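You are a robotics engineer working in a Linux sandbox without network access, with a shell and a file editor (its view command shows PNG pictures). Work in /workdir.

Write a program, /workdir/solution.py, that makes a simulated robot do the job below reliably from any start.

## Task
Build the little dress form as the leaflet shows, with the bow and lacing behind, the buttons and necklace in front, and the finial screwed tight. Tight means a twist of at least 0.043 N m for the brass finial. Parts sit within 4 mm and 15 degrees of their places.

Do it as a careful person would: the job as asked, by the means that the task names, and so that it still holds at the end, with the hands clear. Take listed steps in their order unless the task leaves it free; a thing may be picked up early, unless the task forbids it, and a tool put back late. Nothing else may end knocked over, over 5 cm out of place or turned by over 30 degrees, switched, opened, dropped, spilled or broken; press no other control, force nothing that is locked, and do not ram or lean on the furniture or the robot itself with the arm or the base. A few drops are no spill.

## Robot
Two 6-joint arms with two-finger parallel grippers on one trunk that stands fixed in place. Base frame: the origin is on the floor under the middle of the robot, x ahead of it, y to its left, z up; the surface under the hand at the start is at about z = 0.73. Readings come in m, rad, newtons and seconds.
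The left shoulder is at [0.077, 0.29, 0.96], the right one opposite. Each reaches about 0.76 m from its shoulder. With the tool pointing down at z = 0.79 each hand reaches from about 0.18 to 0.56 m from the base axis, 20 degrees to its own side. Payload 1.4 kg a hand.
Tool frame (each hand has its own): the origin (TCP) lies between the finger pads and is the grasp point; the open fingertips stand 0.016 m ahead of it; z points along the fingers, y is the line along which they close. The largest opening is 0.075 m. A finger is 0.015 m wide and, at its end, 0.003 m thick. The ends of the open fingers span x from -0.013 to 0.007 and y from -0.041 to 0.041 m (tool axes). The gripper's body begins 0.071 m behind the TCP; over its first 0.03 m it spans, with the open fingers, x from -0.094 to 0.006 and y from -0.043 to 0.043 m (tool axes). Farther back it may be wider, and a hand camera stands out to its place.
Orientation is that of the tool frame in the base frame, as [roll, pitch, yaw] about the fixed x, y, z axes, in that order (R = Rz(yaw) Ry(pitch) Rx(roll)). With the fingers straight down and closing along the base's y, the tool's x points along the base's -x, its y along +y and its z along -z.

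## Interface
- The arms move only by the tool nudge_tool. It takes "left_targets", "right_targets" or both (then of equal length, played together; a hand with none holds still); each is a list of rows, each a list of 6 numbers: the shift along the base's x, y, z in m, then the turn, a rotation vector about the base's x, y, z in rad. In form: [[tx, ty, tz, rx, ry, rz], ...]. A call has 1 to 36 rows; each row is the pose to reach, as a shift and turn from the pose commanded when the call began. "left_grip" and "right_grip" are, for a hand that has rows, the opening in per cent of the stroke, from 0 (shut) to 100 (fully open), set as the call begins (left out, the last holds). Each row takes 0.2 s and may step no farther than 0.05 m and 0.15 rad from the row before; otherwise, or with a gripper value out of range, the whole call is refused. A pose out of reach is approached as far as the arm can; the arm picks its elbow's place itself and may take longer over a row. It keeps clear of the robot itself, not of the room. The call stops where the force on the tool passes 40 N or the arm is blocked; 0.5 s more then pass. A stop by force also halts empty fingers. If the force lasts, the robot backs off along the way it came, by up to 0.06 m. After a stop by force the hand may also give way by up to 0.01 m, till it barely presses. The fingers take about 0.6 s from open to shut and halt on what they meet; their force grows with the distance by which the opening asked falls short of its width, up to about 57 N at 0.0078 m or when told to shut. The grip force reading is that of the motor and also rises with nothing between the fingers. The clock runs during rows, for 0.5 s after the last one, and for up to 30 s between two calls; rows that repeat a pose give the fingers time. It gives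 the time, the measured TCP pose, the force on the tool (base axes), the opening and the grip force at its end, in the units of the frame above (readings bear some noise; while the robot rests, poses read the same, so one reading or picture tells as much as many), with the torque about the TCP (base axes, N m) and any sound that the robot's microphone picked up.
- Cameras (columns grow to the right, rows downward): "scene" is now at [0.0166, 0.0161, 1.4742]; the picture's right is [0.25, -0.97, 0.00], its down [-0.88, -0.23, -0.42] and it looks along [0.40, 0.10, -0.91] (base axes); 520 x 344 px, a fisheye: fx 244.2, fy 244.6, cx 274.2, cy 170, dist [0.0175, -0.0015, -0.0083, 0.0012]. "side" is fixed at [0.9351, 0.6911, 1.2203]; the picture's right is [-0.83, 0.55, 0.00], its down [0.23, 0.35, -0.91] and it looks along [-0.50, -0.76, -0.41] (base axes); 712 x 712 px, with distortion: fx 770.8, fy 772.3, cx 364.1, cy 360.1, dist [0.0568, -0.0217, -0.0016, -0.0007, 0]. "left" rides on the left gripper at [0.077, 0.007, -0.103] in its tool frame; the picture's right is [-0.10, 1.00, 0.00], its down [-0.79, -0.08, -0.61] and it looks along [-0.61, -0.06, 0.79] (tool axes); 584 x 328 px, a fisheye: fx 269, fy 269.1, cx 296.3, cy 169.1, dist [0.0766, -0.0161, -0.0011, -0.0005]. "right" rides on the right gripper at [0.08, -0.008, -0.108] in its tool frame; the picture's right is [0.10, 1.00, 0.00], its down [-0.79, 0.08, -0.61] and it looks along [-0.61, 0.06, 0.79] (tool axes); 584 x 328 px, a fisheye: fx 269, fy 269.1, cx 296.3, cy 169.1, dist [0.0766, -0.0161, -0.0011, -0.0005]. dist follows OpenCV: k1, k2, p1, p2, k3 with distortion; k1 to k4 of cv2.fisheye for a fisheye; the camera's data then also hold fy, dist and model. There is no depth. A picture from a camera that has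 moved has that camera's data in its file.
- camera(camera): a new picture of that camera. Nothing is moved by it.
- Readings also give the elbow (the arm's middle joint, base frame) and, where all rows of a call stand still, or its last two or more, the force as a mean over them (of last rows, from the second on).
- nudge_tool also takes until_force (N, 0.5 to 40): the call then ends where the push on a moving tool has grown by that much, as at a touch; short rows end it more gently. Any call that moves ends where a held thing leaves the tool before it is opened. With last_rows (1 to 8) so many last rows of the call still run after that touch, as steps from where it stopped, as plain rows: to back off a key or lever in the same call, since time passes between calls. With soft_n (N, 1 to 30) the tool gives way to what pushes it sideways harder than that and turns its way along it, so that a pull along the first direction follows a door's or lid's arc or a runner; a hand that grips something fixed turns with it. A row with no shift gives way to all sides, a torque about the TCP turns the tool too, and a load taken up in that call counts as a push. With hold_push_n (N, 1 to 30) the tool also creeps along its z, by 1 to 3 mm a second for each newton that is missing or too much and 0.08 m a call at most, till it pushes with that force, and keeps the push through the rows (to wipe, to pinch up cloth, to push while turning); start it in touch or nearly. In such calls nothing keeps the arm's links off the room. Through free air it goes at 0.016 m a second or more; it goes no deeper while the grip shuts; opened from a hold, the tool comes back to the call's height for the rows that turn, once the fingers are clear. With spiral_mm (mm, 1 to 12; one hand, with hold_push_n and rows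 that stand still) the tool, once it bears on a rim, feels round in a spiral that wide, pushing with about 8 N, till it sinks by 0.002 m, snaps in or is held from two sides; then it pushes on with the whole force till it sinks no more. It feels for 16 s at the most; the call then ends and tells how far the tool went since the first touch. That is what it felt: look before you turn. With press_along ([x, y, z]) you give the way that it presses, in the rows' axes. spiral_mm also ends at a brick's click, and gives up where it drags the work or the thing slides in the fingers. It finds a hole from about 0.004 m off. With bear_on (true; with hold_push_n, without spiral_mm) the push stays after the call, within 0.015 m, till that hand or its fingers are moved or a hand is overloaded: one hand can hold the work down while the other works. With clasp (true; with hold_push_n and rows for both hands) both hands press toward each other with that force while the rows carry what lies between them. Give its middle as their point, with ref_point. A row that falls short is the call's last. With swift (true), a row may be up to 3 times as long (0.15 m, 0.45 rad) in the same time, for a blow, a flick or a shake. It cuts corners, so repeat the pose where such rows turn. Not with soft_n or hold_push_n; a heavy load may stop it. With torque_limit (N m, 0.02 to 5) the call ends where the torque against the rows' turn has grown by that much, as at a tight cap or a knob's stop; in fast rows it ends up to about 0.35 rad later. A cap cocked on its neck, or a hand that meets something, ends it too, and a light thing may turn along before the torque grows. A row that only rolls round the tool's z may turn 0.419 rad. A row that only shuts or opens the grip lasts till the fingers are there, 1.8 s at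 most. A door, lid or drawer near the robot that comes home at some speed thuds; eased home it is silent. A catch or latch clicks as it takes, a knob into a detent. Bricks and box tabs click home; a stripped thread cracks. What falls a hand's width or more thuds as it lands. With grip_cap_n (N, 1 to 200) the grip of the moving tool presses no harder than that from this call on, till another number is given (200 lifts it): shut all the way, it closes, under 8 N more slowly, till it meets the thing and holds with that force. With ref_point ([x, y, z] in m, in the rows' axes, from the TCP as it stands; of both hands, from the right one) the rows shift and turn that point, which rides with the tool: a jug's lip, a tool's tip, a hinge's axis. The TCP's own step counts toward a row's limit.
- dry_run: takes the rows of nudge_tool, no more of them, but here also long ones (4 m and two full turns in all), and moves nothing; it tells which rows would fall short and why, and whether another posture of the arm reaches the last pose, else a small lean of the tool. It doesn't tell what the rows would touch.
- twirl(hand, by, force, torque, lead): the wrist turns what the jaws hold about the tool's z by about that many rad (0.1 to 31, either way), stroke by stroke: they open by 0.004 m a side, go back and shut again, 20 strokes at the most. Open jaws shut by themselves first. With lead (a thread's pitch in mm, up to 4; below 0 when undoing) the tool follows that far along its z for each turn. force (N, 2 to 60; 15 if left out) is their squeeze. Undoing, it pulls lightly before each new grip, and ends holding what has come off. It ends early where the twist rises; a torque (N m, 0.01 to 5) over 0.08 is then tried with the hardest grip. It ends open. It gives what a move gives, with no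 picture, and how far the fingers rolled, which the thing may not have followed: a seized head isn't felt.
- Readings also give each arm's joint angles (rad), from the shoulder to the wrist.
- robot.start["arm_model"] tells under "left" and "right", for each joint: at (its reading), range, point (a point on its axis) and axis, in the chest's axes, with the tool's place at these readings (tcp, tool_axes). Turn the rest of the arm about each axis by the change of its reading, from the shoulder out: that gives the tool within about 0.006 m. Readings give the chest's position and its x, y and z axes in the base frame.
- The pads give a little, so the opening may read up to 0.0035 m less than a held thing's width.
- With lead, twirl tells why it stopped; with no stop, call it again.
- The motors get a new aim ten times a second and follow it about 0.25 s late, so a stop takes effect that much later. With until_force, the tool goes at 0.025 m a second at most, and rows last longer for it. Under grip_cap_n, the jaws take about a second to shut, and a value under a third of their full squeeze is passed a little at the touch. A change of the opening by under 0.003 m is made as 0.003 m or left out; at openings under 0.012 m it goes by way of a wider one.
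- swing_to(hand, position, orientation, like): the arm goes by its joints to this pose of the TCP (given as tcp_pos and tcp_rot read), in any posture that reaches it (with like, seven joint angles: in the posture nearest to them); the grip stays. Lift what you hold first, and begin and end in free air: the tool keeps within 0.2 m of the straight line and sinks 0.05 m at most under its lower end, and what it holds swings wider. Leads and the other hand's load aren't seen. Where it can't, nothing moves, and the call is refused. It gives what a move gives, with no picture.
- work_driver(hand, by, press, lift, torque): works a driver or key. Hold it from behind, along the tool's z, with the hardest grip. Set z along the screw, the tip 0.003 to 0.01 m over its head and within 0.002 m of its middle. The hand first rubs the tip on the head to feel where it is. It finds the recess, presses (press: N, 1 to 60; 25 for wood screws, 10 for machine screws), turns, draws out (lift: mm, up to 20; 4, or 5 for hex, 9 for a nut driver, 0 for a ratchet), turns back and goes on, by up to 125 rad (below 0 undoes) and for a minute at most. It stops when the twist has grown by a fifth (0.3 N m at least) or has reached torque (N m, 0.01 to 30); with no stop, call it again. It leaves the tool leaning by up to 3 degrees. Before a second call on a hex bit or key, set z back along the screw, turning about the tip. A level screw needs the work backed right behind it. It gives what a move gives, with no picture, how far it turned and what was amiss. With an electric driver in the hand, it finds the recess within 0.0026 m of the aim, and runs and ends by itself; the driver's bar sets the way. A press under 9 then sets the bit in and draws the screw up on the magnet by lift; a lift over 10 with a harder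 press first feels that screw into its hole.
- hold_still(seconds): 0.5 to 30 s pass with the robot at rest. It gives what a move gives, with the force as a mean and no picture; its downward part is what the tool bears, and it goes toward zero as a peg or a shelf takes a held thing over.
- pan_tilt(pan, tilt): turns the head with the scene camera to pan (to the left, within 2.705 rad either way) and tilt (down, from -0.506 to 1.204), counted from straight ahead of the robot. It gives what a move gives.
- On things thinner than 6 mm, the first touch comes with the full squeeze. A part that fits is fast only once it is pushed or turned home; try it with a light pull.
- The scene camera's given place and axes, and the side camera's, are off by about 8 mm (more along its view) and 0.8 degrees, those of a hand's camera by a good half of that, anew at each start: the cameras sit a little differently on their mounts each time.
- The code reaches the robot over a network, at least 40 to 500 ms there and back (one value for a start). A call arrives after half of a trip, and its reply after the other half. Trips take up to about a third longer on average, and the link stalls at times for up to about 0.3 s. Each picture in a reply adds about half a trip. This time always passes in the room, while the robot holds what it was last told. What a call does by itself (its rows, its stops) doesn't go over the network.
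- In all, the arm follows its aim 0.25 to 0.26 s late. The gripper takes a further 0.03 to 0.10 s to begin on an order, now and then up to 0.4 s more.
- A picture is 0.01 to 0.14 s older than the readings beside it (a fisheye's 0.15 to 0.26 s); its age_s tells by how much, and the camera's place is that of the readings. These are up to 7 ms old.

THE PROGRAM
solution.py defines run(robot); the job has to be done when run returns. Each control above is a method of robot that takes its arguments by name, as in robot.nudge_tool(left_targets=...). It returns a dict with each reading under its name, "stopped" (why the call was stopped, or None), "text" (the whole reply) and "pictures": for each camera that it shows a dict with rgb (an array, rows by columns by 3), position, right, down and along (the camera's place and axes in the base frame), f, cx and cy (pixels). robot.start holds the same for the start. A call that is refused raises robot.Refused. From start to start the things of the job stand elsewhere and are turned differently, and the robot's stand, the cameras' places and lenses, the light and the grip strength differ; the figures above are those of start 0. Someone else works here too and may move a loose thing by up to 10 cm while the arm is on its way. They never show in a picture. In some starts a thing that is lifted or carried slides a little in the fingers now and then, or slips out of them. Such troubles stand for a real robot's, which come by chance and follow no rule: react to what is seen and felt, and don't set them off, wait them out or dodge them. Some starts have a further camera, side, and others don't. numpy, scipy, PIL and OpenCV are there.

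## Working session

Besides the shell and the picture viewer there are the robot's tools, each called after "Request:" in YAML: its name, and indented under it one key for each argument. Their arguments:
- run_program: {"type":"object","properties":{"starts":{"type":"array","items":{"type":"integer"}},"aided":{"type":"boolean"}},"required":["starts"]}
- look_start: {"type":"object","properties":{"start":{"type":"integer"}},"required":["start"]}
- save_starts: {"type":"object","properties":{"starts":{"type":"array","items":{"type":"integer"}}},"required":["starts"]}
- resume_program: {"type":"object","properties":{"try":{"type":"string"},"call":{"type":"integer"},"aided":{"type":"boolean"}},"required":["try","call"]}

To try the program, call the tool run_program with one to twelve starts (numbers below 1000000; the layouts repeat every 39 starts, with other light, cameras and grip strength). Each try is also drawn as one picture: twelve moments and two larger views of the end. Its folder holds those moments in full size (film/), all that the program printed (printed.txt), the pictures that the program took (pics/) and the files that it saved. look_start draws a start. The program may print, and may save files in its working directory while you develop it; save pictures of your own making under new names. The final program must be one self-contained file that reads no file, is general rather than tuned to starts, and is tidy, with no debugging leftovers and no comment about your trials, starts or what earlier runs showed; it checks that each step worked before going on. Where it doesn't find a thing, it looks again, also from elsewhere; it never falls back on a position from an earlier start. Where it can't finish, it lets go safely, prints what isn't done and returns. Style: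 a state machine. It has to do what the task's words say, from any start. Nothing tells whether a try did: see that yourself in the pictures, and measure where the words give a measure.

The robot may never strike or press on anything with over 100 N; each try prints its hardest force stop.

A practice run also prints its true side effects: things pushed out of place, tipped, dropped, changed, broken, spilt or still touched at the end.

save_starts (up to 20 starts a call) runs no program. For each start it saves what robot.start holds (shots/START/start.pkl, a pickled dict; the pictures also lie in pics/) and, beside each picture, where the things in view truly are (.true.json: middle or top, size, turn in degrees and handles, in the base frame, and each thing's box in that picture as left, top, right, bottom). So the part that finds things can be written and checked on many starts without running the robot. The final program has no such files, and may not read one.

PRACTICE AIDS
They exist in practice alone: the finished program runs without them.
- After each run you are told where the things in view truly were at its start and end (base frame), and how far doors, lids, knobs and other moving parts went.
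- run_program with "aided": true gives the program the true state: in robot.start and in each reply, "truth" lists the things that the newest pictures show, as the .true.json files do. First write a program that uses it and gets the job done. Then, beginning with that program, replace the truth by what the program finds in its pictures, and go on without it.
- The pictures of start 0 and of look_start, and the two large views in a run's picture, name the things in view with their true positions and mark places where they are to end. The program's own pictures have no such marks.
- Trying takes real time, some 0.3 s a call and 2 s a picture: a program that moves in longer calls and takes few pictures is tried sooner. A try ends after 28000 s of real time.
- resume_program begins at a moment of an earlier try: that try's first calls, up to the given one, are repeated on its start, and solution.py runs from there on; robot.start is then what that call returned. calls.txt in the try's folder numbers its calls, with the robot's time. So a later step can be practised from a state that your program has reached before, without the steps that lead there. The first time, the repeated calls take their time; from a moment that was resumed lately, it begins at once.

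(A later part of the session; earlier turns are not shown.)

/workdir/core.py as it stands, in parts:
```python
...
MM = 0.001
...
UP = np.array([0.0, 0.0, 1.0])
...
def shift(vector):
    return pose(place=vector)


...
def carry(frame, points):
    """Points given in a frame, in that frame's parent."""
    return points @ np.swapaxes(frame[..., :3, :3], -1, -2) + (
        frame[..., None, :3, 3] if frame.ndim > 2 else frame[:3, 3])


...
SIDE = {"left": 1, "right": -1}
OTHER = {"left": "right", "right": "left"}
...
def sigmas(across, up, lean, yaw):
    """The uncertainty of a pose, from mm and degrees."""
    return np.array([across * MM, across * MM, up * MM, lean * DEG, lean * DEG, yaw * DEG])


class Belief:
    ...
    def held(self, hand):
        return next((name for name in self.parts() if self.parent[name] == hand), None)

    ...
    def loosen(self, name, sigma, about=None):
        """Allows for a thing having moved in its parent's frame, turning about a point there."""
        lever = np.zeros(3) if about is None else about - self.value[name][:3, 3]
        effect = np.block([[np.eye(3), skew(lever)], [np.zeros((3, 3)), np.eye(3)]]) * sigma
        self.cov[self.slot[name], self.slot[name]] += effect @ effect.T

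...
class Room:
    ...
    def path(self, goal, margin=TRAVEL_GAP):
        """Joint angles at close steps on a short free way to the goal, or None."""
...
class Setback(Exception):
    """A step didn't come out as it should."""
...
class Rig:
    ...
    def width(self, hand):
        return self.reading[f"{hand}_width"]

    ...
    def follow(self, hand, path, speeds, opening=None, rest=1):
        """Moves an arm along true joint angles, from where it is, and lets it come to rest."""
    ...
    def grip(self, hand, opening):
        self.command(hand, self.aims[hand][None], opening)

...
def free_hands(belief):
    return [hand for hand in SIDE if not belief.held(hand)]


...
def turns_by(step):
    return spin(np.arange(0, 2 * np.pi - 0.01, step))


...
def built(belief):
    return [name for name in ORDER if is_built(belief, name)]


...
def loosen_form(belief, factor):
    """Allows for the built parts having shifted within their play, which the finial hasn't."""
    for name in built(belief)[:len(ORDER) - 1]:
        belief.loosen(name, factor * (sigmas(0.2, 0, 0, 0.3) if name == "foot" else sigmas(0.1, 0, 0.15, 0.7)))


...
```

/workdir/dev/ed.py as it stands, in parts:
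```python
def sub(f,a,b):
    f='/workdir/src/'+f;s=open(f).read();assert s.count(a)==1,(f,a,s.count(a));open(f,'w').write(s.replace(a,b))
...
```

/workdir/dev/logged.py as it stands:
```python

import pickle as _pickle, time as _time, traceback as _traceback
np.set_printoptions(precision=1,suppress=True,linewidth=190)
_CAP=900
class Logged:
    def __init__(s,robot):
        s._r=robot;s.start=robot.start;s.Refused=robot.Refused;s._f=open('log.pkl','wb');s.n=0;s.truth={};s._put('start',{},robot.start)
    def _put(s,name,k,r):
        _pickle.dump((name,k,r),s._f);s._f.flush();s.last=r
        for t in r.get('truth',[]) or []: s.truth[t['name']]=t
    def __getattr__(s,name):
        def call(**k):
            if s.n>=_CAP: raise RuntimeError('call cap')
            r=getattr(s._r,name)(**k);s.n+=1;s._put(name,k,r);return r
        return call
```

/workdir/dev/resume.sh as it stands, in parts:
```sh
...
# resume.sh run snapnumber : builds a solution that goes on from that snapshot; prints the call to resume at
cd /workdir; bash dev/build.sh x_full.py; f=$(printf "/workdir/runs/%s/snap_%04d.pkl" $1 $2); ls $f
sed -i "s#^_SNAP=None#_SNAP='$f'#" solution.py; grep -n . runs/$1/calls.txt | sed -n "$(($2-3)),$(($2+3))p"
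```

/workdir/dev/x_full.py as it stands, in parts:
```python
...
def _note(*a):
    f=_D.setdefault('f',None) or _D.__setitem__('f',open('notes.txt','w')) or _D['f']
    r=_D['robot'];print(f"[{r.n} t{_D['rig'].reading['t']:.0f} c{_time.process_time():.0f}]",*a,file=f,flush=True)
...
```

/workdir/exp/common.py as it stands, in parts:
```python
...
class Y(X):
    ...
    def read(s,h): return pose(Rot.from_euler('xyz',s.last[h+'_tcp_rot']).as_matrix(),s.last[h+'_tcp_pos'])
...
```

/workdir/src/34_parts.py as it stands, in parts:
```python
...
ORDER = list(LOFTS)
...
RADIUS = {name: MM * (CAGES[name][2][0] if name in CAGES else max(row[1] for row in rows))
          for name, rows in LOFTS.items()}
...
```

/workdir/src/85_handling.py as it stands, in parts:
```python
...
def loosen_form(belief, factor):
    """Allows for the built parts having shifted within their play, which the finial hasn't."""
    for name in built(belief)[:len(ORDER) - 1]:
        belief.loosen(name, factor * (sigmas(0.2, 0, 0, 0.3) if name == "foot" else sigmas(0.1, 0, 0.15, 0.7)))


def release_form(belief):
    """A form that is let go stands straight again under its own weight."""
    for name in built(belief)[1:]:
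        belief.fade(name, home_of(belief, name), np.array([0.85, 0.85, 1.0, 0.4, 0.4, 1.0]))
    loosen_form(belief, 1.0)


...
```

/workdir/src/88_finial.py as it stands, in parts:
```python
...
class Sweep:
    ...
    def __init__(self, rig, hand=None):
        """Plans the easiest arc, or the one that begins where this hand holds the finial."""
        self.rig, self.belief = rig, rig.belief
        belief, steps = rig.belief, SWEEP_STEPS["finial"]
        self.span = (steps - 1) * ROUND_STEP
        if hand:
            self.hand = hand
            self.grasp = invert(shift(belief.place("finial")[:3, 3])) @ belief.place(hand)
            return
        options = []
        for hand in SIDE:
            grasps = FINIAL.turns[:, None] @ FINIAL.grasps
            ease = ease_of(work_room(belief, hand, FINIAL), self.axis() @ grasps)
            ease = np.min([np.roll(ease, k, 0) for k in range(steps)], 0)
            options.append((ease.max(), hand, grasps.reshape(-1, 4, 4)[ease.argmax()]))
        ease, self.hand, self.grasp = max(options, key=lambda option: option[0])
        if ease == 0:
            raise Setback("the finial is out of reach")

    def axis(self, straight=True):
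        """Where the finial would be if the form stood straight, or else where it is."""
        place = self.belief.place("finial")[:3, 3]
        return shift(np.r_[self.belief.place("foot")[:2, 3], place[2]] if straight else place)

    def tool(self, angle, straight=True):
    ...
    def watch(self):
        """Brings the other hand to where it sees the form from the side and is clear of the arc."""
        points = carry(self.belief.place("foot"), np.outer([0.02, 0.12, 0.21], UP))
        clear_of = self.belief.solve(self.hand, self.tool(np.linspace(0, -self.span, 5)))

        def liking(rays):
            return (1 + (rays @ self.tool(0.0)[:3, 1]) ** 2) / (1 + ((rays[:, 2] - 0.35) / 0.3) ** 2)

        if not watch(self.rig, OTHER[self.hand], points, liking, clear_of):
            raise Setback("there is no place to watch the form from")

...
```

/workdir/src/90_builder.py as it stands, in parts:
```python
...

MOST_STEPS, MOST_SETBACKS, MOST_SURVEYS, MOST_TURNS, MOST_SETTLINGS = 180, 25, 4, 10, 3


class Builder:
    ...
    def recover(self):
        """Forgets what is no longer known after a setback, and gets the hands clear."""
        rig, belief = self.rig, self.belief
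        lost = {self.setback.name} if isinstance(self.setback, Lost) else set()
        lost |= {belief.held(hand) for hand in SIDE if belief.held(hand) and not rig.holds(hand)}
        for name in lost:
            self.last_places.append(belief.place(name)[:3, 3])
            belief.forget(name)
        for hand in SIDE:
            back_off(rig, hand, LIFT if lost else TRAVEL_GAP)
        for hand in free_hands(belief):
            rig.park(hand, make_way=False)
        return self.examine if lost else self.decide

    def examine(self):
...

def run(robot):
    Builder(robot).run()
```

```bash
cd /workdir; grep -n "STATE screw" runs/030_start67/notes.txt | head -30; grep "look" runs/030_start67/notes.txt | awk 'NR%6==0' | tail -40 | cut -c1-220
```

```text
347:[311 t526 c76] STATE screw 
358:[320 t541 c77] STATE screw 
369:[329 t556 c78] STATE screw 
378:[336 t570 c78] STATE screw 
387:[343 t583 c79] STATE screw 
396:[350 t597 c80] STATE screw 
405:[357 t610 c80] STATE screw 
414:[364 t624 c81] STATE screw 
423:[371 t637 c82] STATE screw 
432:[378 t651 c82] STATE screw 
441:[385 t665 c83] STATE screw 
450:[392 t678 c84] STATE screw 
459:[399 t692 c85] STATE screw 
468:[406 t706 c85] STATE screw 
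477:[413 t719 c86] STATE screw 
486:[420 t733 c87] STATE screw 
495:[427 t746 c88] STATE screw 
514:[441 t767 c90] STATE screw 
533:[455 t789 c92] STATE screw 
554:[471 t812 c95] STATE screw 
573:[485 t833 c97] STATE screw 
595:[502 t857 c100] STATE screw 
[43 t105 c33] look l boa:0.97/0.95/43 fin:0.83/0.62/38 || foo(7.8,2.7,0.5|-3|0/0) fin(8.7,2.4,1.9|-0|19/27)
[57 t124 c35] look l lef:0.98/0.89/108 boa:0.74/0.40/92 bus:0.93/0.73/118 || foo(8.0,2.5,0.5|-3|0/0) bus(7.9,1.8,0.5|-0|0/0)
[72 t148 c37] look l lef:0.97/0.90/109 boa:0.39/0.20/150 col:0.91/0.69/138 || foo(7.9,2.5,0.5|-2|0/0) col(8.1,1.7,-0.6|0|0/0)
[84 t166 c39] look r rig:0.98/0.88/108 boa:0.20/0.05/61 col:0.95/0.82/65 || foo(7.7,2.6,0.5|-0|0/0) col(7.8,2.3,-0.2|1|0/1)
[97 t180 c41] look r rig:0.99/0.91/108 boa:0.17/0.03/62 col:0.93/0.66/75 || foo(7.7,2.6,0.5|1|0/0) col(8.0,2.5,0.1|1|1/0)
[111 t207 c43] look r rig:0.96/0.83/108 boa:0.44/0.19/95 col:0.98/0.79/71 lar:0.73/0.40/328 || foo(7.6,2.7,0.5|1|0/0) col(7.6,2.6,0.4|1|0/0) lar(7.3,1.8,0.4|-0|1/1)
[124 t226 c46] look r rig:0.95/0.79/105 boa:0.68/0.42/93 lar:0.88/0.69/64 mid:0.89/0.68/431 || foo(7.5,2.7,0.6|1|0/0) col(7.5,2.6,0.5|1|0/0) lar(7.6,2.3,0.5|0|0/0) mid(7.6,2.9,0.5|0|0/0)
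[137 t248 c48] look l lef:0.90/0.72/106 boa:0.76/0.36/70 col:0.88/0.61/36 lar:0.77/0.53/281 mid:0.62/0.38/299 || foo(7.8,3.0,0.6|1|0/0) col(7.8,3.0,0.5|1|0/0) lar(7.8,2.7,0.5|0|0/0) mid(7.4,2.8,0.2|0|0/0)
[149 t261 c50] look l lef:0.95/0.80/106 boa:0.71/0.36/70 col:0.94/0.62/34 lar:0.76/0.49/257 mid:0.71/0.43/317 || foo(7.9,3.2,0.6|1|0/0) col(8.0,3.2,0.5|1|0/0) lar(8.0,3.0,0.5|0|0/0) mid(8.0,2.2,0.4|0|0/0)
[163 t288 c53] look r rig:0.95/0.85/108 boa:0.20/0.10/30 lar:0.48/0.19/45 mid:0.71/0.39/257 sma:0.60/0.34/271 || foo(8.0,3.0,0.6|1|0/0) lar(7.9,2.9,0.5|0|0/0) mid(8.0,2.2,0.4|0|0/0) sma(8.2,2.8,0.3|-0|0/0)
[177 t313 c55] look r rig:0.96/0.86/105 boa:0.34/0.15/113 mid:0.64/0.37/298 sma:0.68/0.42/236 hip:0.90/0.59/131 || foo(7.9,2.9,0.6|1|0/0) mid(8.0,1.9,0.4|1|0/0) sma(7.9,2.8,0.3|0|0/0) hip(7.8,2.9,0.4|-2|0/0)
[190 t333 c57] look r boa:0.99/0.89/117 col:0.64/0.36/52 mid:0.68/0.44/258 sma:0.70/0.48/261 hip:0.88/0.55/106 || foo(8.0,3.0,0.7|1|0/0) mid(8.0,2.2,0.4|1|0/0) sma(8.0,3.0,0.3|0|0/0) hip(8.4,1.9,-0.3|-2|0/2)
[203 t350 c60] look r rig:0.97/0.85/105 boa:0.43/0.26/113 lar:0.68/0.40/221 mid:0.68/0.35/117 cor:0.95/0.67/119 || foo(7.9,3.2,0.7|1|0/0) sma(7.5,2.1,0.2|-1|0/0) hip(8.2,2.0,0.1|-1|0/0) cor(8.3,3.0,0.4|-1|0/0)
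[216 t372 c62] look r boa:0.96/0.86/114 lar:0.48/0.26/117 sma:0.76/0.51/165 hip:0.83/0.55/97 cor:0.92/0.60/106 || foo(8.0,3.4,0.7|1|0/0) sma(7.6,2.4,0.3|-0|0/0) hip(8.3,2.2,0.0|-1|0/0) cor(8.4,2.0,-0.8|2|0/0)
[229 t391 c64] look l lef:0.96/0.88/109 boa:0.77/0.58/115 hip:0.98/0.78/23 cor:0.96/0.70/10 bus:0.96/0.78/123 || foo(8.2,3.1,0.7|1|0/0) hip(8.4,2.2,0.1|-0|0/0) cor(7.7,2.8,0.1|0|0/0) bus(8.7,2.5,0.8|-0|0/0)
[242 t415 c66] look l boa:0.94/0.85/108 mid:0.81/0.48/17 hip:0.86/0.61/56 cor:0.91/0.61/89 bus:0.95/0.71/105 || foo(8.3,3.3,0.7|1|0/0) hip(8.5,2.3,0.1|-1|1/0) cor(7.7,3.2,0.1|-0|0/0) bus(7.4,3.1,-0.6|2|1/0)
[254 t428 c68] look l lef:0.95/0.74/109 boa:0.97/0.89/105 cor:0.99/0.82/22 bus:0.94/0.70/105 || foo(8.3,3.4,0.8|1|0/0) hip(8.8,2.0,-0.0|-2|0/0) cor(8.1,2.8,0.1|-1|0/0) bus(8.5,2.5,-0.5|2|1/0)
[268 t451 c69] look l boa:0.76/0.52/84 lar:0.77/0.57/43 nec:0.95/0.64/61 || foo(8.4,3.5,0.8|1|0/0) cor(7.9,2.9,0.1|-1|0/0) bus(8.3,2.5,-0.1|2|0/0) nec(8.5,3.9,-0.7|15|2/0)
[281 t474 c72] look l boa:1.00/0.96/102 hip:0.86/0.51/24 cor:0.90/0.62/63 bus:0.93/0.66/129 nec:0.96/0.68/59 || foo(8.3,3.5,0.8|1|0/0) cor(7.8,3.0,0.0|-0|0/0) bus(8.1,2.6,-0.1|1|0/0) nec(7.3,2.7,-0.0|0|0/0)
[294 t492 c73] look l lef:0.99/0.93/109 boa:0.14/0.08/93 mid:0.50/0.27/175 sma:0.63/0.32/72 fin:0.91/0.57/67 || foo(8.2,3.3,0.8|1|0/0) bus(7.9,2.6,-0.1|1|0/0) nec(8.2,2.4,-0.6|1|0/0) fin(7.9,3.3,0.3|-1|0/0)
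[308 t519 c75] look l boa:0.97/0.89/46 cor:0.96/0.73/11 bus:0.95/0.66/77 nec:0.94/0.69/93 fin:0.91/0.61/35 || foo(8.2,3.2,0.7|1|0/0) bus(7.8,2.5,-0.2|-0|0/0) nec(8.3,2.3,-0.6|-0|0/0) fin(9.1,3.6,-1.3|43|1/2)
[325 t550 c77] look l lef:0.99/0.94/109 boa:0.94/0.83/50 bus:0.94/0.66/82 nec:0.84/0.66/80 fin:0.89/0.48/70 || foo(7.0,3.6,0.7|2|0/0) bus(8.3,3.5,-0.2|-0|1/0) nec(9.4,3.1,-0.8|-1|1/0) fin(9.5,2.9,-0.5|26|1/0)
[347 t593 c79] look r rig:0.97/0.83/107 boa:0.77/0.64/119 || foo(6.1,3.9,0.7|3|0/0) bus(7.6,3.2,-0.2|-2|0/0) nec(8.3,3.7,-0.8|-2|0/0) fin(8.3,3.6,-0.3|-26|0/0)
[368 t634 c81] look r rig:0.98/0.85/106 boa:0.76/0.64/119 || foo(4.8,4.1,0.7|3|0/0) bus(7.3,3.3,-0.2|-0|0/0) nec(7.1,3.8,-0.8|-1|0/0) fin(7.2,3.8,-1.2|13|0/0)
[389 t674 c83] look r rig:0.97/0.83/106 boa:0.77/0.66/119 || foo(4.2,4.3,0.7|3|0/0) bus(7.1,3.3,-0.2|1|0/0) nec(6.9,3.8,-0.8|-1|0/0) fin(6.9,3.8,-1.0|-38|0/0)
[410 t715 c86] look r rig:0.97/0.84/106 boa:0.78/0.66/119 || foo(3.9,4.8,0.7|3|0/0) bus(7.0,3.5,-0.2|1|0/0) nec(6.8,4.0,-0.8|-1|0/0) fin(6.9,3.9,-0.8|0|0/0)
[429 t749 c88] look r rig:0.98/0.86/106 boa:0.77/0.66/118 || foo(3.5,4.8,0.7|4|0/0) bus(10.2,3.0,-0.2|2|1/1) nec(11.1,2.4,-0.8|2|0/1) fin(11.2,2.4,-0.6|-29|0/1)
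[443 t770 c90] look r rig:0.97/0.85/106 boa:0.77/0.67/118 || foo(3.3,4.7,0.7|3|0/0) bus(10.2,3.1,-0.2|2|1/1) nec(11.1,3.6,-0.8|2|1/1) fin(11.2,3.5,-0.8|-17|1/1)
[457 t791 c92] look r rig:0.97/0.83/106 boa:0.76/0.65/118 || foo(3.0,4.4,0.7|3|0/0) bus(11.3,3.2,-0.2|1|1/1) nec(12.1,2.7,-0.8|2|0/0) fin(12.2,2.7,-1.1|-3|0/0)
[469 t808 c95] look l lef:0.99/0.94/109 boa:0.96/0.86/51 bus:0.96/0.72/90 nec:0.84/0.62/57 fin:0.88/0.53/69 || foo(2.6,3.9,0.7|2|0/0) bus(8.6,3.2,-0.2|-1|1/0) nec(8.4,3.6,-0.8|-2|1/0) fin(8.5,3.6,-0.3|-27|1/0)
[483 t829 c97] look l lef:0.99/0.94/109 boa:0.96/0.87/51 bus:0.93/0.66/91 nec:0.85/0.63/58 fin:0.86/0.41/68 || foo(2.4,4.1,0.6|2|0/0) bus(8.5,3.2,-0.2|0|1/0) nec(8.2,3.7,-0.8|-2|1/0) fin(8.3,3.7,-0.5|-14|1/0)
[497 t850 c100] look l lef:0.99/0.94/109 boa:0.93/0.86/52 bus:0.95/0.69/89 nec:0.88/0.64/61 fin:0.86/0.35/69 || foo(2.2,4.0,0.6|1|0/0) bus(8.5,3.2,-0.2|-0|1/0) nec(8.2,3.6,-0.8|-2|0/0) fin(8.3,3.6,-0.9|-3|0/0)
```

```bash
cd /workdir/dev; cat ed.py; cat build.sh; python3 - <<'EOF'
from ed import *
sub('85_handling.py','''    """Allows for the built parts having shifted within their play, which the finial hasn't."""
    for name in built(belief)[:len(ORDER) - 1]:
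        belief.loosen(name, factor * (sigmas(0.2, 0, 0, 0.3) if name == "foot" else sigmas(0.1, 0, 0.15, 0.7)))
''','''    """Allows for the built parts having shifted within their play; it takes more to shift the foot."""
    for name in built(belief)[:len(ORDER) - 1]:
        sigma = sigmas(0.03 * factor, 0, 0, 0.3) if name == "foot" else sigmas(0.1, 0, 0.15, 0.7)
        belief.loosen(name, factor * sigma)
''')
sub('85_handling.py','np.array([0.85, 0.85, 1.0, 0.4, 0.4, 1.0])','np.array([0.7, 0.7, 1.0, 0.4, 0.4, 1.0])')
sub('88_finial.py','''        """Where the finial would be if the form stood straight, or else where it is."""
        place = self.belief.place("finial")[:3, 3]
        return shift(np.r_[self.belief.place("foot")[:2, 3], place[2]] if straight else place)
''','''        """Where the finial is, or a little nearer to where the form would stand straight."""
        place = self.belief.place("finial")[:3, 3]
        toward = (self.belief.place("foot")[:3, 3] - place) * (1, 1, 0)
        return shift(place + straight * toward.clip(-1.5 * MM, 1.5 * MM))
''')
sub('88_finial.py','self.axis() @ grasps)','self.axis(False) @ grasps)')
sub('88_finial.py','''        points = carry(self.belief.place("foot"), np.outer([0.02, 0.12, 0.21], UP))
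        clear_of''','''        axis = np.outer([0.02, 0.12, 0.21], UP)
        rim = RADIUS["foot"] * turns_by(np.pi / 2)[:, :3, 0] + 0.005 * UP
        clear_of''')
sub('88_finial.py','''        if not watch(self.rig, OTHER[self.hand], points, liking, clear_of):
''','''        if not any(watch(self.rig, OTHER[self.hand], carry(self.belief.place("foot"), points), liking, clear_of)
                   for points in (np.vstack([axis, rim]), axis)):
''')
EOF
cat ../src/34_parts.py; cat ../src/60_room.py
```

```text
def sub(f,a,b):
    f='/workdir/src/'+f;s=open(f).read();assert s.count(a)==1,(f,a,s.count(a));open(f,'w').write(s.replace(a,b))
def between(f,a,z,b):
    """replaces from the start of a up to (not including) z"""
    f='/workdir/src/'+f;s=open(f).read();assert s.count(a)==1,(f,a,s.count(a));i=s.index(a);j=s.index(z,i+1) if z else len(s);open(f,'w').write(s[:i]+b+s[j:])
#!/bin/bash
# build.sh [tail ...]: core.py from src; with tails also a logging solution.py
cd /workdir; cat src/*.py > core.py
if [ $# -gt 0 ]; then (cd dev; cat ../core.py logged.py "$@") > solution.py; fi
BOARD_TOP, BOARD_THICKNESS = 0.739, 0.009
BOARD_HALF, BAIZE_HALF = np.array([0.43, 0.165]), np.array([0.42, 0.155])

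ORDER = list(LOFTS)
FACED = ("hip", "corset", "bust")
HEIGHT = {name: MM * (18 if name == "neck" else rows[-1][0]) for name, rows in LOFTS.items()}
RADIUS = {name: MM * (CAGES[name][2][0] if name in CAGES else max(row[1] for row in rows))
          for name, rows in LOFTS.items()}


def part_shape(name):
    shape = Shape(LOFTS[name])
    if name not in ("neck", "finial"):
        shape.with_peg(HEIGHT[name] / MM, *PEG)
    return shape.with_cage(*CAGES[name]) if name in CAGES else shape


def board_shape():
    shape = Shape()
    for out in np.array([(1, 0, 0), (0, 1, 0), (-1, 0, 0), (0, -1, 0)]):
        half, along = np.r_[BAIZE_HALF, 0] / MM, np.cross(UP, out)
        shape.with_line([out * half + way * along * (half - 12) for way in (-1, 1)], out, UP, RIM, 8.0)
    return shape


def finger_shape(width):
    shape = Shape()
    for side, edges in FINGER_EDGES.items():
        pad, back = (np.add(edge, (0, width / MM / 2, 0)) * (1, side, 1) for edge in edges)
        shape.with_line(pad, (0, -side, 0), (0.6, 0, -0.8))
        shape.with_line(back, (0, side, 0), (0.6, 0, -0.8))
        shape.with_line([pad[0], back[0]], (0.8, 0, 0.6), (0.6, 0, -0.8), step=1.0)
    return shape


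SHAPES = {name: part_shape(name) for name in ORDER} | {"board": board_shape()}


# ---------------------------------------------------------------------------------------
# The room, as far as a moving hand has to keep clear of it, and paths through it.
# ---------------------------------------------------------------------------------------

LEAFLET_HALF, LEAFLET_FOOT, LEAFLET_TOP = 0.28, np.array([0.17, -0.009]), np.array([0.3, 0.26])
PART_TOP = 0.047
CLOSE_WORK = 4 * MM
TRAVEL_GAP = 14 * MM
STACK_PADDING = 6 * MM
WORK_JOINT_ROOM = 0.08
JOINT_REACH = np.array([0.45, 0.45, 0.45, 0.3, 0.22, 0.12])


def distance_chart(shape):
    """The distance from a part, by height (from -0.1 m) and radius, in cells of half a mm."""
    z, r = np.mgrid[-200:300, :340] * 0.5 * MM
    radius = np.interp(z, shape.rows[:, 0], shape.rows[:, 1:3].max(1) + abs(shape.rows[:, 3]) / 2)
    points = shape.edges[:, :3]
    corners = np.c_[length(points[:, :2]), points[:, 2]][points[:, 2] <= shape.body_height]
    filled = ((r <= radius) & (z >= 0) & (z <= shape.rows[-1, 0])).astype(np.uint8)
    if WIRE in shape.edges[:, 12]:
        hull = cv2.convexHull((np.vstack([corners, corners * (0, 1)]) / (0.5 * MM) + (0, 200)).astype(np.int32))
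        cv2.fillConvexPoly(filled, hull, 1)
    outside, inside = (ndimage.distance_transform_edt(mask) for mask in (1 - filled, filled))
    return ((outside - inside) * 0.5 * MM).astype(np.float32)


def part_balls(name):
    """Balls that fill a part, in its own frame."""
    height, radius = HEIGHT[name], RADIUS[name]
    size = min(radius, height / 2) + 2 * MM
    ring = radius - size + 3 * MM
    angle = np.linspace(0, 2 * np.pi, 1 + int(2 * np.pi * ring / size), endpoint=False)
    levels = [height / 2] if 2 * size > height else [size - 3 * MM, height - size + 3 * MM]
    return np.array([(r * np.cos(a), r * np.sin(a), z, size) for z in levels
                     for r, a in [(0, 0)] + [(ring, a) for a in angle if ring > 4 * MM]])


CHARTS = {name: distance_chart(SHAPES[name]) for name in ORDER}
PART_BALLS = {name: part_balls(name) for name in ORDER}


def moved_balls(frame, balls):
    return np.c_[carry(frame, balls[:, :3]), balls[:, 3]]


def box_gap(points, middle, half):
    beyond = abs(points - middle) - half
    return length(beyond.clip(0)) + beyond.max(-1).clip(None, 0)


def part_gap(name, frame, points):
    local = carry(invert(frame), points)
    return sample(CHARTS[name], np.stack([length(local[..., :2]), local[..., 2] + 0.1], -1) / (0.5 * MM))


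def ball_gap(points, balls):
    squares = dot(points, points)[..., None] - 2 * points @ balls[:, :3].T + dot(balls[:, :3], balls[:, :3])
    return (np.sqrt(squares.clip(0)) - balls[:, 3]).min(-1)


class Room:
    """The obstacles of one arm.

    Its fingers and its load may come CLOSE_WORK nearer to the board and to the parts named in
    close; other built parts get a wider berth.  As long as a part is missing, an empty hand
    keeps above all that could be that part.
    """

    def __init__(self, belief, hand, width=None, close=(), without=(), other=True):
        self.belief, self.hand, self.close = belief, hand, close
        self.to_board = invert(belief.place("board"))
        self.riders = hand_balls(belief.posture[hand].width if width is None else width)
        held = belief.held(hand)
        if held and held not in without:
            self.riders = np.vstack([self.riders, moved_balls(belief.value[held], PART_BALLS[held])])
        self.frames = {name: belief.place(name) for name in belief.parts()
                       if name != held and name not in without}
        self.floor = 0.0 if held or len(belief.parts()) == len(ORDER) else PART_TOP
        self.balls = placed_balls(belief, OTHER[hand]) if other else None

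    def gaps(self, q):
        """How far the arm is from the nearest obstacle, for any stack of joint angles."""
        centres, radii = arm_balls(SIDE[self.hand], q, self.riders)
        centres = centres + self.belief.arm_shift(self.hand)
        allowed = np.zeros(len(radii))
        allowed[:2 * len(FINGER_BALLS)] = CLOSE_WORK
        allowed[2 * len(FINGER_BALLS) + len(HAND_BALLS):len(self.riders)] = 3 * CLOSE_WORK
        local = carry(self.to_board, centres)
        half = np.r_[BOARD_HALF, BOARD_THICKNESS]
        ground = np.minimum(local[..., 2] + BOARD_THICKNESS, box_gap(local, -BOARD_THICKNESS * UP, half))
        face = unit(LEAFLET_TOP - LEAFLET_FOOT)[::-1] * (-1, 1)
        leaflet = np.max([(local[..., 1:] - LEAFLET_FOOT) @ face, abs(local[..., 0]) - LEAFLET_HALF,
                          local[..., 2] - LEAFLET_TOP[1]], 0)
        gaps = [ground - self.floor + allowed, leaflet, box_gap(centres, CHEST_MIDDLE, CHEST_HALF),
                length(centres[..., :2]) - 0.09]
        if self.balls is not None:
            gaps.append(ball_gap(centres, self.balls) - 0.015)
        for name, frame in self.frames.items():
            padding = STACK_PADDING if self.belief.parent[name] in ORDER else 0.0
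            gaps.append(part_gap(name, frame, centres) + (allowed if name in self.close else -padding))
        return (np.min(gaps, 0) - radii).min(-1)

    def joint_room(self, q):
        return joint_room(q - self.belief.value[self.hand][:6])

    def fits(self, tools, joint_margin):
        """The joint angles for each tool pose, and its gap to the obstacles (-1 out of reach)."""
        q = self.belief.solve(self.hand, tools)
        gaps, reached = np.full(q.shape[:-1], -1.0), self.joint_room(q) > joint_margin
        if reached.any():
            gaps[reached] = np.concatenate([self.gaps(part) for part in np.array_split(
                q[reached], 1 + reached.sum() // 300)])
        return q, gaps

    def path(self, goal, margin=TRAVEL_GAP):
        """Joint angles at close steps on a short free way to the goal, or None."""
        start = self.belief.joints(self.hand)
        ends = np.array([start, goal])
        end_gaps = self.gaps(ends)

        def free(q):
            away = length((q[:, None] - ends) * JOINT_REACH)
            return self.gaps(q) > np.minimum((end_gaps - 1 * MM + 0.1 * away).min(-1), margin)

        nodes = np.vstack([ends, self._waypoints(ends)])
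        nodes = nodes[np.r_[True, True, free(nodes[2:])]]
        costs = length((nodes[:, None] - nodes) * JOINT_REACH) + 0.02
        checked = set()
        for _ in range(400):
            before = csgraph.dijkstra(costs, indices=1, return_predecessors=True)[1]
            route = [0]
            while route[-1] > 1 or len(route) == 1:
                route.append(before[route[-1]])
            if route[-1] < 0:
                break
            for a, b in zip(route, route[1:]):
                if (a, b) not in checked and not free(joint_line(nodes[a], nodes[b], 0.012)).all():
                    costs[a, b] = costs[b, a] = 0
                    break
                checked.add((a, b))
            else:
                legs = [joint_line(nodes[a], nodes[b], 0.004) for a, b in zip(route, route[1:])]
                return np.vstack([start] + legs)
        return None

    def _waypoints(self, ends):
        tools = shift(self.belief.arm_shift(self.hand)) @ forward(SIDE[self.hand], ends).tool
        raised = [shift(rise * UP) @ tools @ shift(-back * UP)
                  for rise, back in ((0.03, 0), (0.07, 0), (0.03, 0.05), (0.1, 0.06), (0, 0.1))]
        random = np.random.default_rng(0)
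        between = ends[0] + random.random((90, 1)) * (ends[1] - ends[0])
        between += random.random((90, 1)) * (0.35 * random.normal(size=(90, 6)) - [0, 0.55, 0.1, -0.2, 0, 0])
        nodes = np.vstack([self.belief.solve(self.hand, np.concatenate(raised)), between])
        return nodes[self.joint_room(nodes) > WORK_JOINT_ROOM]


def joint_line(start, end, step):
    count = 1 + int(length((end - start) * JOINT_REACH) / step)
    return start + np.arange(1, count + 1)[:, None] / count * (end - start)


def tool_line(start, end, step=2 * MM):
    """Poses at close steps from one to the other, the first left out."""
    change = gap(start, end)
    count = 1 + int(max(length(change[:3]), 0.15 * length(change[3:])) / step)
    return nudged(start, np.arange(1, count + 1)[:, None] / count * change)
```

```bash
cd /workdir/dev; python3 - <<'EOF'
from ed import *
sub('90_builder.py','''        return self.examine if lost else self.decide
''','''        if lost:
            return self.examine
        if self.setbacks % SETBACKS_A_SURVEY or len(free_hands(belief)) < len(SIDE):
            return self.decide
        loosen_form(belief, 4)
        return self.survey
''')
sub('90_builder.py','''MOST_SETTLINGS = 180, 25, 4, 10, 3
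''','''MOST_SETTLINGS = 180, 25, 4, 10, 3
SETBACKS_A_SURVEY = 5
''')
s=open('x_full.py').read()
s=s.replace('''def run(robot):
''','''_DROPS={}
def _drops():
    import os
    todo=dict(_DROPS.get(int(os.getcwd().split('start')[-1].split('_')[0]),{}));follow=Rig.follow
    def f(rig,hand,path,speeds,opening=None,rest=1):
        name=rig.belief.held(hand)
        if name not in todo or len(path)<40 or np.ndim(speeds)==0: return follow(rig,hand,path,speeds,opening,rest)
        k=max(int(todo.pop(name)*len(path)),3)
        follow(rig,hand,path[:k],speeds[:k],None,0);_note('DROP',name,rig.belief.place(name)[:3,3]*1000)
        follow(rig,hand,path[k:k+4],speeds[k:k+4],rig.width(hand)+.008,0);rig.grip(hand,0.)
        raise Setback('the arm stopped: a held thing left the tool')
    Rig.follow=f
def run(robot):
    if _DROPS: _drops()
''')
s=s.replace("_DROPS={}","_DROPS={3:{'column':.3,'bust':.3},4:{'large hoop':.3,'neck':.2},6:{'hip':.3,'finial':.1},8:{'small hoop':.4,'corset':.2}}")
open('x_full.py','w').write(s)
EOF
bash build.sh x_full.py; cd ..; python3 -c "import solution"
```

```text
(no output)
```

Request:
run_program:
  starts: [67,9,3,4,6,8]
  aided: true

```text
start 67: the program ran to its end; ended at 951 s after 551 calls; force stops 0; side effects: none; picture: runs/031_start67/film.png
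truly, at the start (base frame, m): cast foot middle [0.474, 0.021, 0.752], turned -135.0 degrees; turned column middle [0.354, 0.129, 0.751], turned -155.0 degrees; large skirt hoop middle [0.661, 0.109, 0.755], turned -120.0 degrees; middle skirt hoop middle [0.38, -0.2, 0.755], turned 142.0 degrees; small skirt hoop middle [0.538, 0.241, 0.755], turned 48.0 degrees; hip block middle [0.324, -0.057, 0.758], turned 137.0 degrees; corset block middle [0.421, -0.069, 0.76], turned -87.0 degrees; bust block middle [0.659, 0.303, 0.761], turned 150.0 degrees; neck piece middle [0.477, -0.164, 0.752], turned 46.0 degrees; brass finial middle [0.44, 0.134, 0.748], turned 106.0 degrees
truly, at the end (base frame, m): cast foot middle [0.474, 0.021, 0.752], turned -135.0 degrees; turned column middle [0.474, 0.021, 0.775], turned -141.0 degrees; large skirt hoop middle [0.474, 0.021, 0.801], turned -139.0 degrees; middle skirt hoop middle [0.474, 0.022, 0.823], turned -135.0 degrees; small skirt hoop middle [0.474, 0.022, 0.845], turned 45.0 degrees; hip block middle [0.477, 0.019, 0.87], turned -135.0 degrees; corset block middle [0.472, 0.024, 0.9], turned -138.0 degrees; bust block middle [0.471, 0.024, 0.933], turned -133.0 degrees; neck piece middle [0.474, 0.022, 0.958], turned 45.0 degrees; brass finial middle [0.474, 0.022, 0.973], turned 103.0 degrees
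Setback: the column doesn't go on.
The dress form is built.

start 9: the program ran to its end; ended at 1099 s after 685 calls; force stops 0; side effects: none; picture: runs/031_start9/film.png
truly, at the start (base frame, m): cast foot middle [0.467, -0.031, 0.752], turned -135.0 degrees; turned column middle [0.313, -0.004, 0.759], turned 132.0 degrees; large skirt hoop middle [0.654, 0.059, 0.755], turned -120.0 degrees; middle skirt hoop middle [0.401, -0.239, 0.755], turned -151.0 degrees; small skirt hoop middle [0.526, 0.121, 0.755], turned -105.0 degrees; hip block middle [0.296, -0.12, 0.758], turned 25.0 degrees; corset block middle [0.579, -0.077, 0.76], turned -160.0 degrees; bust block middle [0.677, 0.238, 0.761], turned -20.0 degrees; neck piece middle [0.387, -0.073, 0.752], turned 19.0 degrees; brass finial middle [0.433, 0.038, 0.748], turned 117.0 degrees; teal project board middle [0.488, -0.052, 0.734], turned -135.0 degrees; dress form leaflet middle [0.686, -0.262, 0.863], turned -135.0 degrees
truly, at the end (base frame, m): cast foot middle [0.469, -0.028, 0.752], turned 166.0 degrees; turned column middle [0.469, -0.028, 0.775], turned 70.0 degrees; large skirt hoop middle [0.469, -0.028, 0.801], turned 156.0 degrees; middle skirt hoop middle [0.468, -0.028, 0.823], turned -114.0 degrees; small skirt hoop middle [0.468, -0.028, 0.845], turned 159.0 degrees; hip block middle [0.467, -0.033, 0.87], turned 161.0 degrees; corset block middle [0.469, -0.025, 0.9], turned 166.0 degrees; bust block middle [0.469, -0.025, 0.933], turned 171.0 degrees; neck piece middle [0.468, -0.029, 0.958], turned -9.0 degrees; brass finial middle [0.468, -0.029, 0.973], turned -147.0 degrees
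The dress form is built.

start 3: the program ran to its end; ended at 913 s after 592 calls; force stops 0; side effects: none; picture: runs/031_start3/film.png
truly, at the start (base frame, m): cast foot middle [0.438, -0.085, 0.752], turned -135.0 degrees; turned column middle [0.305, -0.05, 0.759], turned 65.0 degrees; large skirt hoop middle [0.626, 0.003, 0.755], turned -120.0 degrees; middle skirt hoop middle [0.384, -0.271, 0.755], turned -164.0 degrees; small skirt hoop middle [0.485, 0.14, 0.755], turned -83.0 degrees; hip block middle [0.341, 0.009, 0.758], turned -23.0 degrees; corset block middle [0.55, -0.132, 0.76], turned -160.0 degrees; bust block middle [0.643, 0.205, 0.761], turned -107.0 degrees; neck piece middle [0.361, -0.122, 0.752], turned 23.0 degrees; brass finial middle [0.4, 0.037, 0.748], turned -168.0 degrees; teal project board middle [0.46, -0.106, 0.734], turned -135.0 degrees; dress form leaflet middle [0.681, -0.277, 0.863], turned -136.0 degrees
truly, at the end (base frame, m): cast foot middle [0.439, -0.085, 0.752], turned -135.0 degrees; turned column middle [0.438, -0.085, 0.775], turned 41.0 degrees; large skirt hoop middle [0.438, -0.085, 0.801], turned -138.0 degrees; middle skirt hoop middle [0.438, -0.085, 0.823], turned 132.0 degrees; small skirt hoop middle [0.437, -0.085, 0.845], turned -138.0 degrees; hip block middle [0.441, -0.088, 0.87], turned -134.0 degrees; corset block middle [0.435, -0.082, 0.9], turned -134.0 degrees; bust block middle [0.435, -0.082, 0.933], turned -132.0 degrees; neck piece middle [0.437, -0.084, 0.958], turned 45.0 degrees; brass finial middle [0.437, -0.084, 0.973], turned -76.0 degrees
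Setback: the arm stopped: a held thing left the tool.
Setback: the arm stopped: a held thing left the tool.
The dress form is built.

start 4: the program ran to its end; ended at 1049 s after 616 calls; force stops 0; side effects: none; picture: runs/031_start4/film.png
truly, at the start (base frame, m): cast foot middle [0.376, -0.06, 0.752], turned -135.0 degrees; turned column middle [0.27, -0.069, 0.759], turned -142.0 degrees; large skirt hoop middle [0.564, 0.028, 0.755], turned -120.0 degrees; middle skirt hoop middle [0.31, -0.234, 0.755], turned -43.0 degrees; small skirt hoop middle [0.406, 0.121, 0.755], turned -124.0 degrees; hip block middle [0.205, -0.148, 0.758], turned 25.0 degrees; corset block middle [0.489, -0.107, 0.76], turned -160.0 degrees; bust block middle [0.535, 0.21, 0.761], turned 113.0 degrees; neck piece middle [0.414, -0.216, 0.752], turned 136.0 degrees; brass finial middle [0.321, 0.11, 0.739], turned 42.0 degrees; teal project board middle [0.398, -0.081, 0.734], turned -135.0 degrees; dress form leaflet middle [0.641, -0.242, 0.863], turned -135.0 degrees
truly, at the end (base frame, m): cast foot middle [0.377, -0.06, 0.752], turned -135.0 degrees; turned column middle [0.376, -0.06, 0.775], turned 45.0 degrees; large skirt hoop middle [0.376, -0.061, 0.801], turned 135.0 degrees; middle skirt hoop middle [0.376, -0.061, 0.823], turned -44.0 degrees; small skirt hoop middle [0.376, -0.061, 0.845], turned -132.0 degrees; hip block middle [0.38, -0.065, 0.87], turned -132.0 degrees; corset block middle [0.374, -0.059, 0.9], turned -135.0 degrees; bust block middle [0.373, -0.059, 0.933], turned -133.0 degrees; neck piece middle [0.376, -0.061, 0.958], turned 135.0 degrees; brass finial middle [0.376, -0.062, 0.973], turned -57.0 degrees
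Setback: the arm stopped: a held thing left the tool.
Setback: the neck isn't where it was expected.
Setback: the arm stopped: a held thing left the tool.
The dress form is built.

start 6: the program ran to its end; ended at 1021 s after 422 calls; force stops 0; side effects: none; picture: runs/031_start6/film.png
truly, at the start (base frame, m): cast foot middle [0.509, -0.085, 0.752], turned -135.0 degrees; turned column middle [0.36, -0.071, 0.759], turned 1.0 degrees; large skirt hoop middle [0.697, 0.003, 0.755], turned -120.0 degrees; middle skirt hoop middle [0.459, -0.286, 0.755], turned -35.0 degrees; small skirt hoop middle [0.602, 0.14, 0.755], turned 101.0 degrees; hip block middle [0.337, -0.172, 0.758], turned 25.0 degrees; corset block middle [0.423, -0.144, 0.76], turned 70.0 degrees; bust block middle [0.44, -0.016, 0.761], turned 73.0 degrees; neck piece middle [0.536, -0.232, 0.752], turned 40.0 degrees; brass finial middle [0.452, 0.075, 0.739], turned 35.0 degrees
truly, at the end (base frame, m): cast foot middle [0.509, -0.085, 0.752], turned -135.0 degrees; turned column middle [0.509, -0.085, 0.775], turned -137.0 degrees; large skirt hoop middle [0.697, 0.003, 0.755], turned -120.0 degrees; middle skirt hoop middle [0.387, -0.246, 0.755], turned -35.0 degrees; small skirt hoop middle [0.602, 0.14, 0.755], turned 101.0 degrees; hip block middle [0.337, -0.172, 0.758], turned 25.0 degrees; corset block middle [0.589, -0.199, 0.76], turned 161.0 degrees; bust block middle [0.374, -0.404, 0.761], turned 161.0 degrees; neck piece middle [0.536, -0.232, 0.752], turned 40.0 degrees; brass finial middle [0.468, 0.023, 0.75], turned -136.0 degrees
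Setback: the arm stopped: a held thing left the tool.
Setback: the large hoop is out of reach as it seems to lie.
Setback: the large hoop is out of reach as it seems to lie.
Setback: the large hoop is out of reach as it seems to lie.
Setback: the large hoop is out of reach as it seems to lie.
Setback: the large hoop is out of reach as it seems to lie.
Setback: the large hoop is out of reach as it seems to lie.
Setback: the large hoop is out of reach as it seems to lie.
Setback: the large hoop is out of reach as it seems to lie.
Setback: the large hoop is out of reach as it seems to lie.
Setback: the large hoop is out of reach as it seems to lie.
Setback: the large hoop is out of reach as it seems to lie.
Setback: the large hoop is out of reach as it seems to lie.
Setback: the large hoop is out of reach as it seems to lie.
Setback: the large hoop is out of reach as it seems to lie.
Setback: the large hoop is out of reach as it seems to lie.
Setback: the large hoop is out of reach as it seems to lie.
Setback: the large hoop is out of reach as it seems to lie.
Setback: the large hoop is out of reach as it seems to lie.
Setback: the large hoop is out of reach as it seems to lie.
Setback: the large hoop is out of reach as it seems to lie.
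Setback: the large hoop is out of reach as it seems to lie.
Setback: the large hoop is out of reach as it seems to lie.
Setback: the large hoop is out of reach as it seems to lie.
Setback: the large hoop is out of reach as it seems to lie.
Setback: the large hoop is out of reach as it seems to lie.
Not done: the large hoop isn't fitted; the middle hoop isn't fitted; the small hoop isn't fitted; the hip isn't fitted; the corset isn't fitted; the bust isn't fitted; the neck isn't fitted; the finial isn't fitted.

start 8: the program ran to its end; ended at 1036 s after 714 calls; force stops 0; side effects: none; picture: runs/031_start8/film.png
truly, at the start (base frame, m): cast foot middle [0.412, -0.036, 0.752], turned -135.0 degrees; turned column middle [0.33, 0.068, 0.759], turned 148.0 degrees; large skirt hoop middle [0.599, 0.053, 0.755], turned -120.0 degrees; middle skirt hoop middle [0.352, -0.257, 0.755], turned 19.0 degrees; small skirt hoop middle [0.471, 0.116, 0.755], turned -105.0 degrees; hip block middle [0.294, 0.012, 0.758], turned 164.0 degrees; corset block middle [0.323, -0.069, 0.76], turned -128.0 degrees; bust block middle [0.559, 0.237, 0.761], turned 20.0 degrees; neck piece middle [0.412, -0.165, 0.752], turned -115.0 degrees; brass finial middle [0.376, 0.083, 0.748], turned 69.0 degrees; teal project board middle [0.433, -0.057, 0.734], turned -135.0 degrees; dress form leaflet middle [0.63, -0.258, 0.863], turned -133.0 degrees
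truly, at the end (base frame, m): cast foot middle [0.413, -0.032, 0.752], turned -170.0 degrees; turned column middle [0.413, -0.032, 0.775], turned 15.0 degrees; large skirt hoop middle [0.413, -0.032, 0.801], turned -159.0 degrees; middle skirt hoop middle [0.413, -0.032, 0.823], turned 116.0 degrees; small skirt hoop middle [0.413, -0.032, 0.845], turned -149.0 degrees; hip block middle [0.416, -0.036, 0.87], turned -144.0 degrees; corset block middle [0.411, -0.03, 0.9], turned -138.0 degrees; bust block middle [0.411, -0.03, 0.933], turned -133.0 degrees; neck piece middle [0.413, -0.032, 0.958], turned -135.0 degrees; brass finial middle [0.413, -0.032, 0.973], turned 161.0 degrees
Setback: the arm stopped: a held thing left the tool.
Setback: the arm stopped: a held thing left the tool.
The dress form is built.
```

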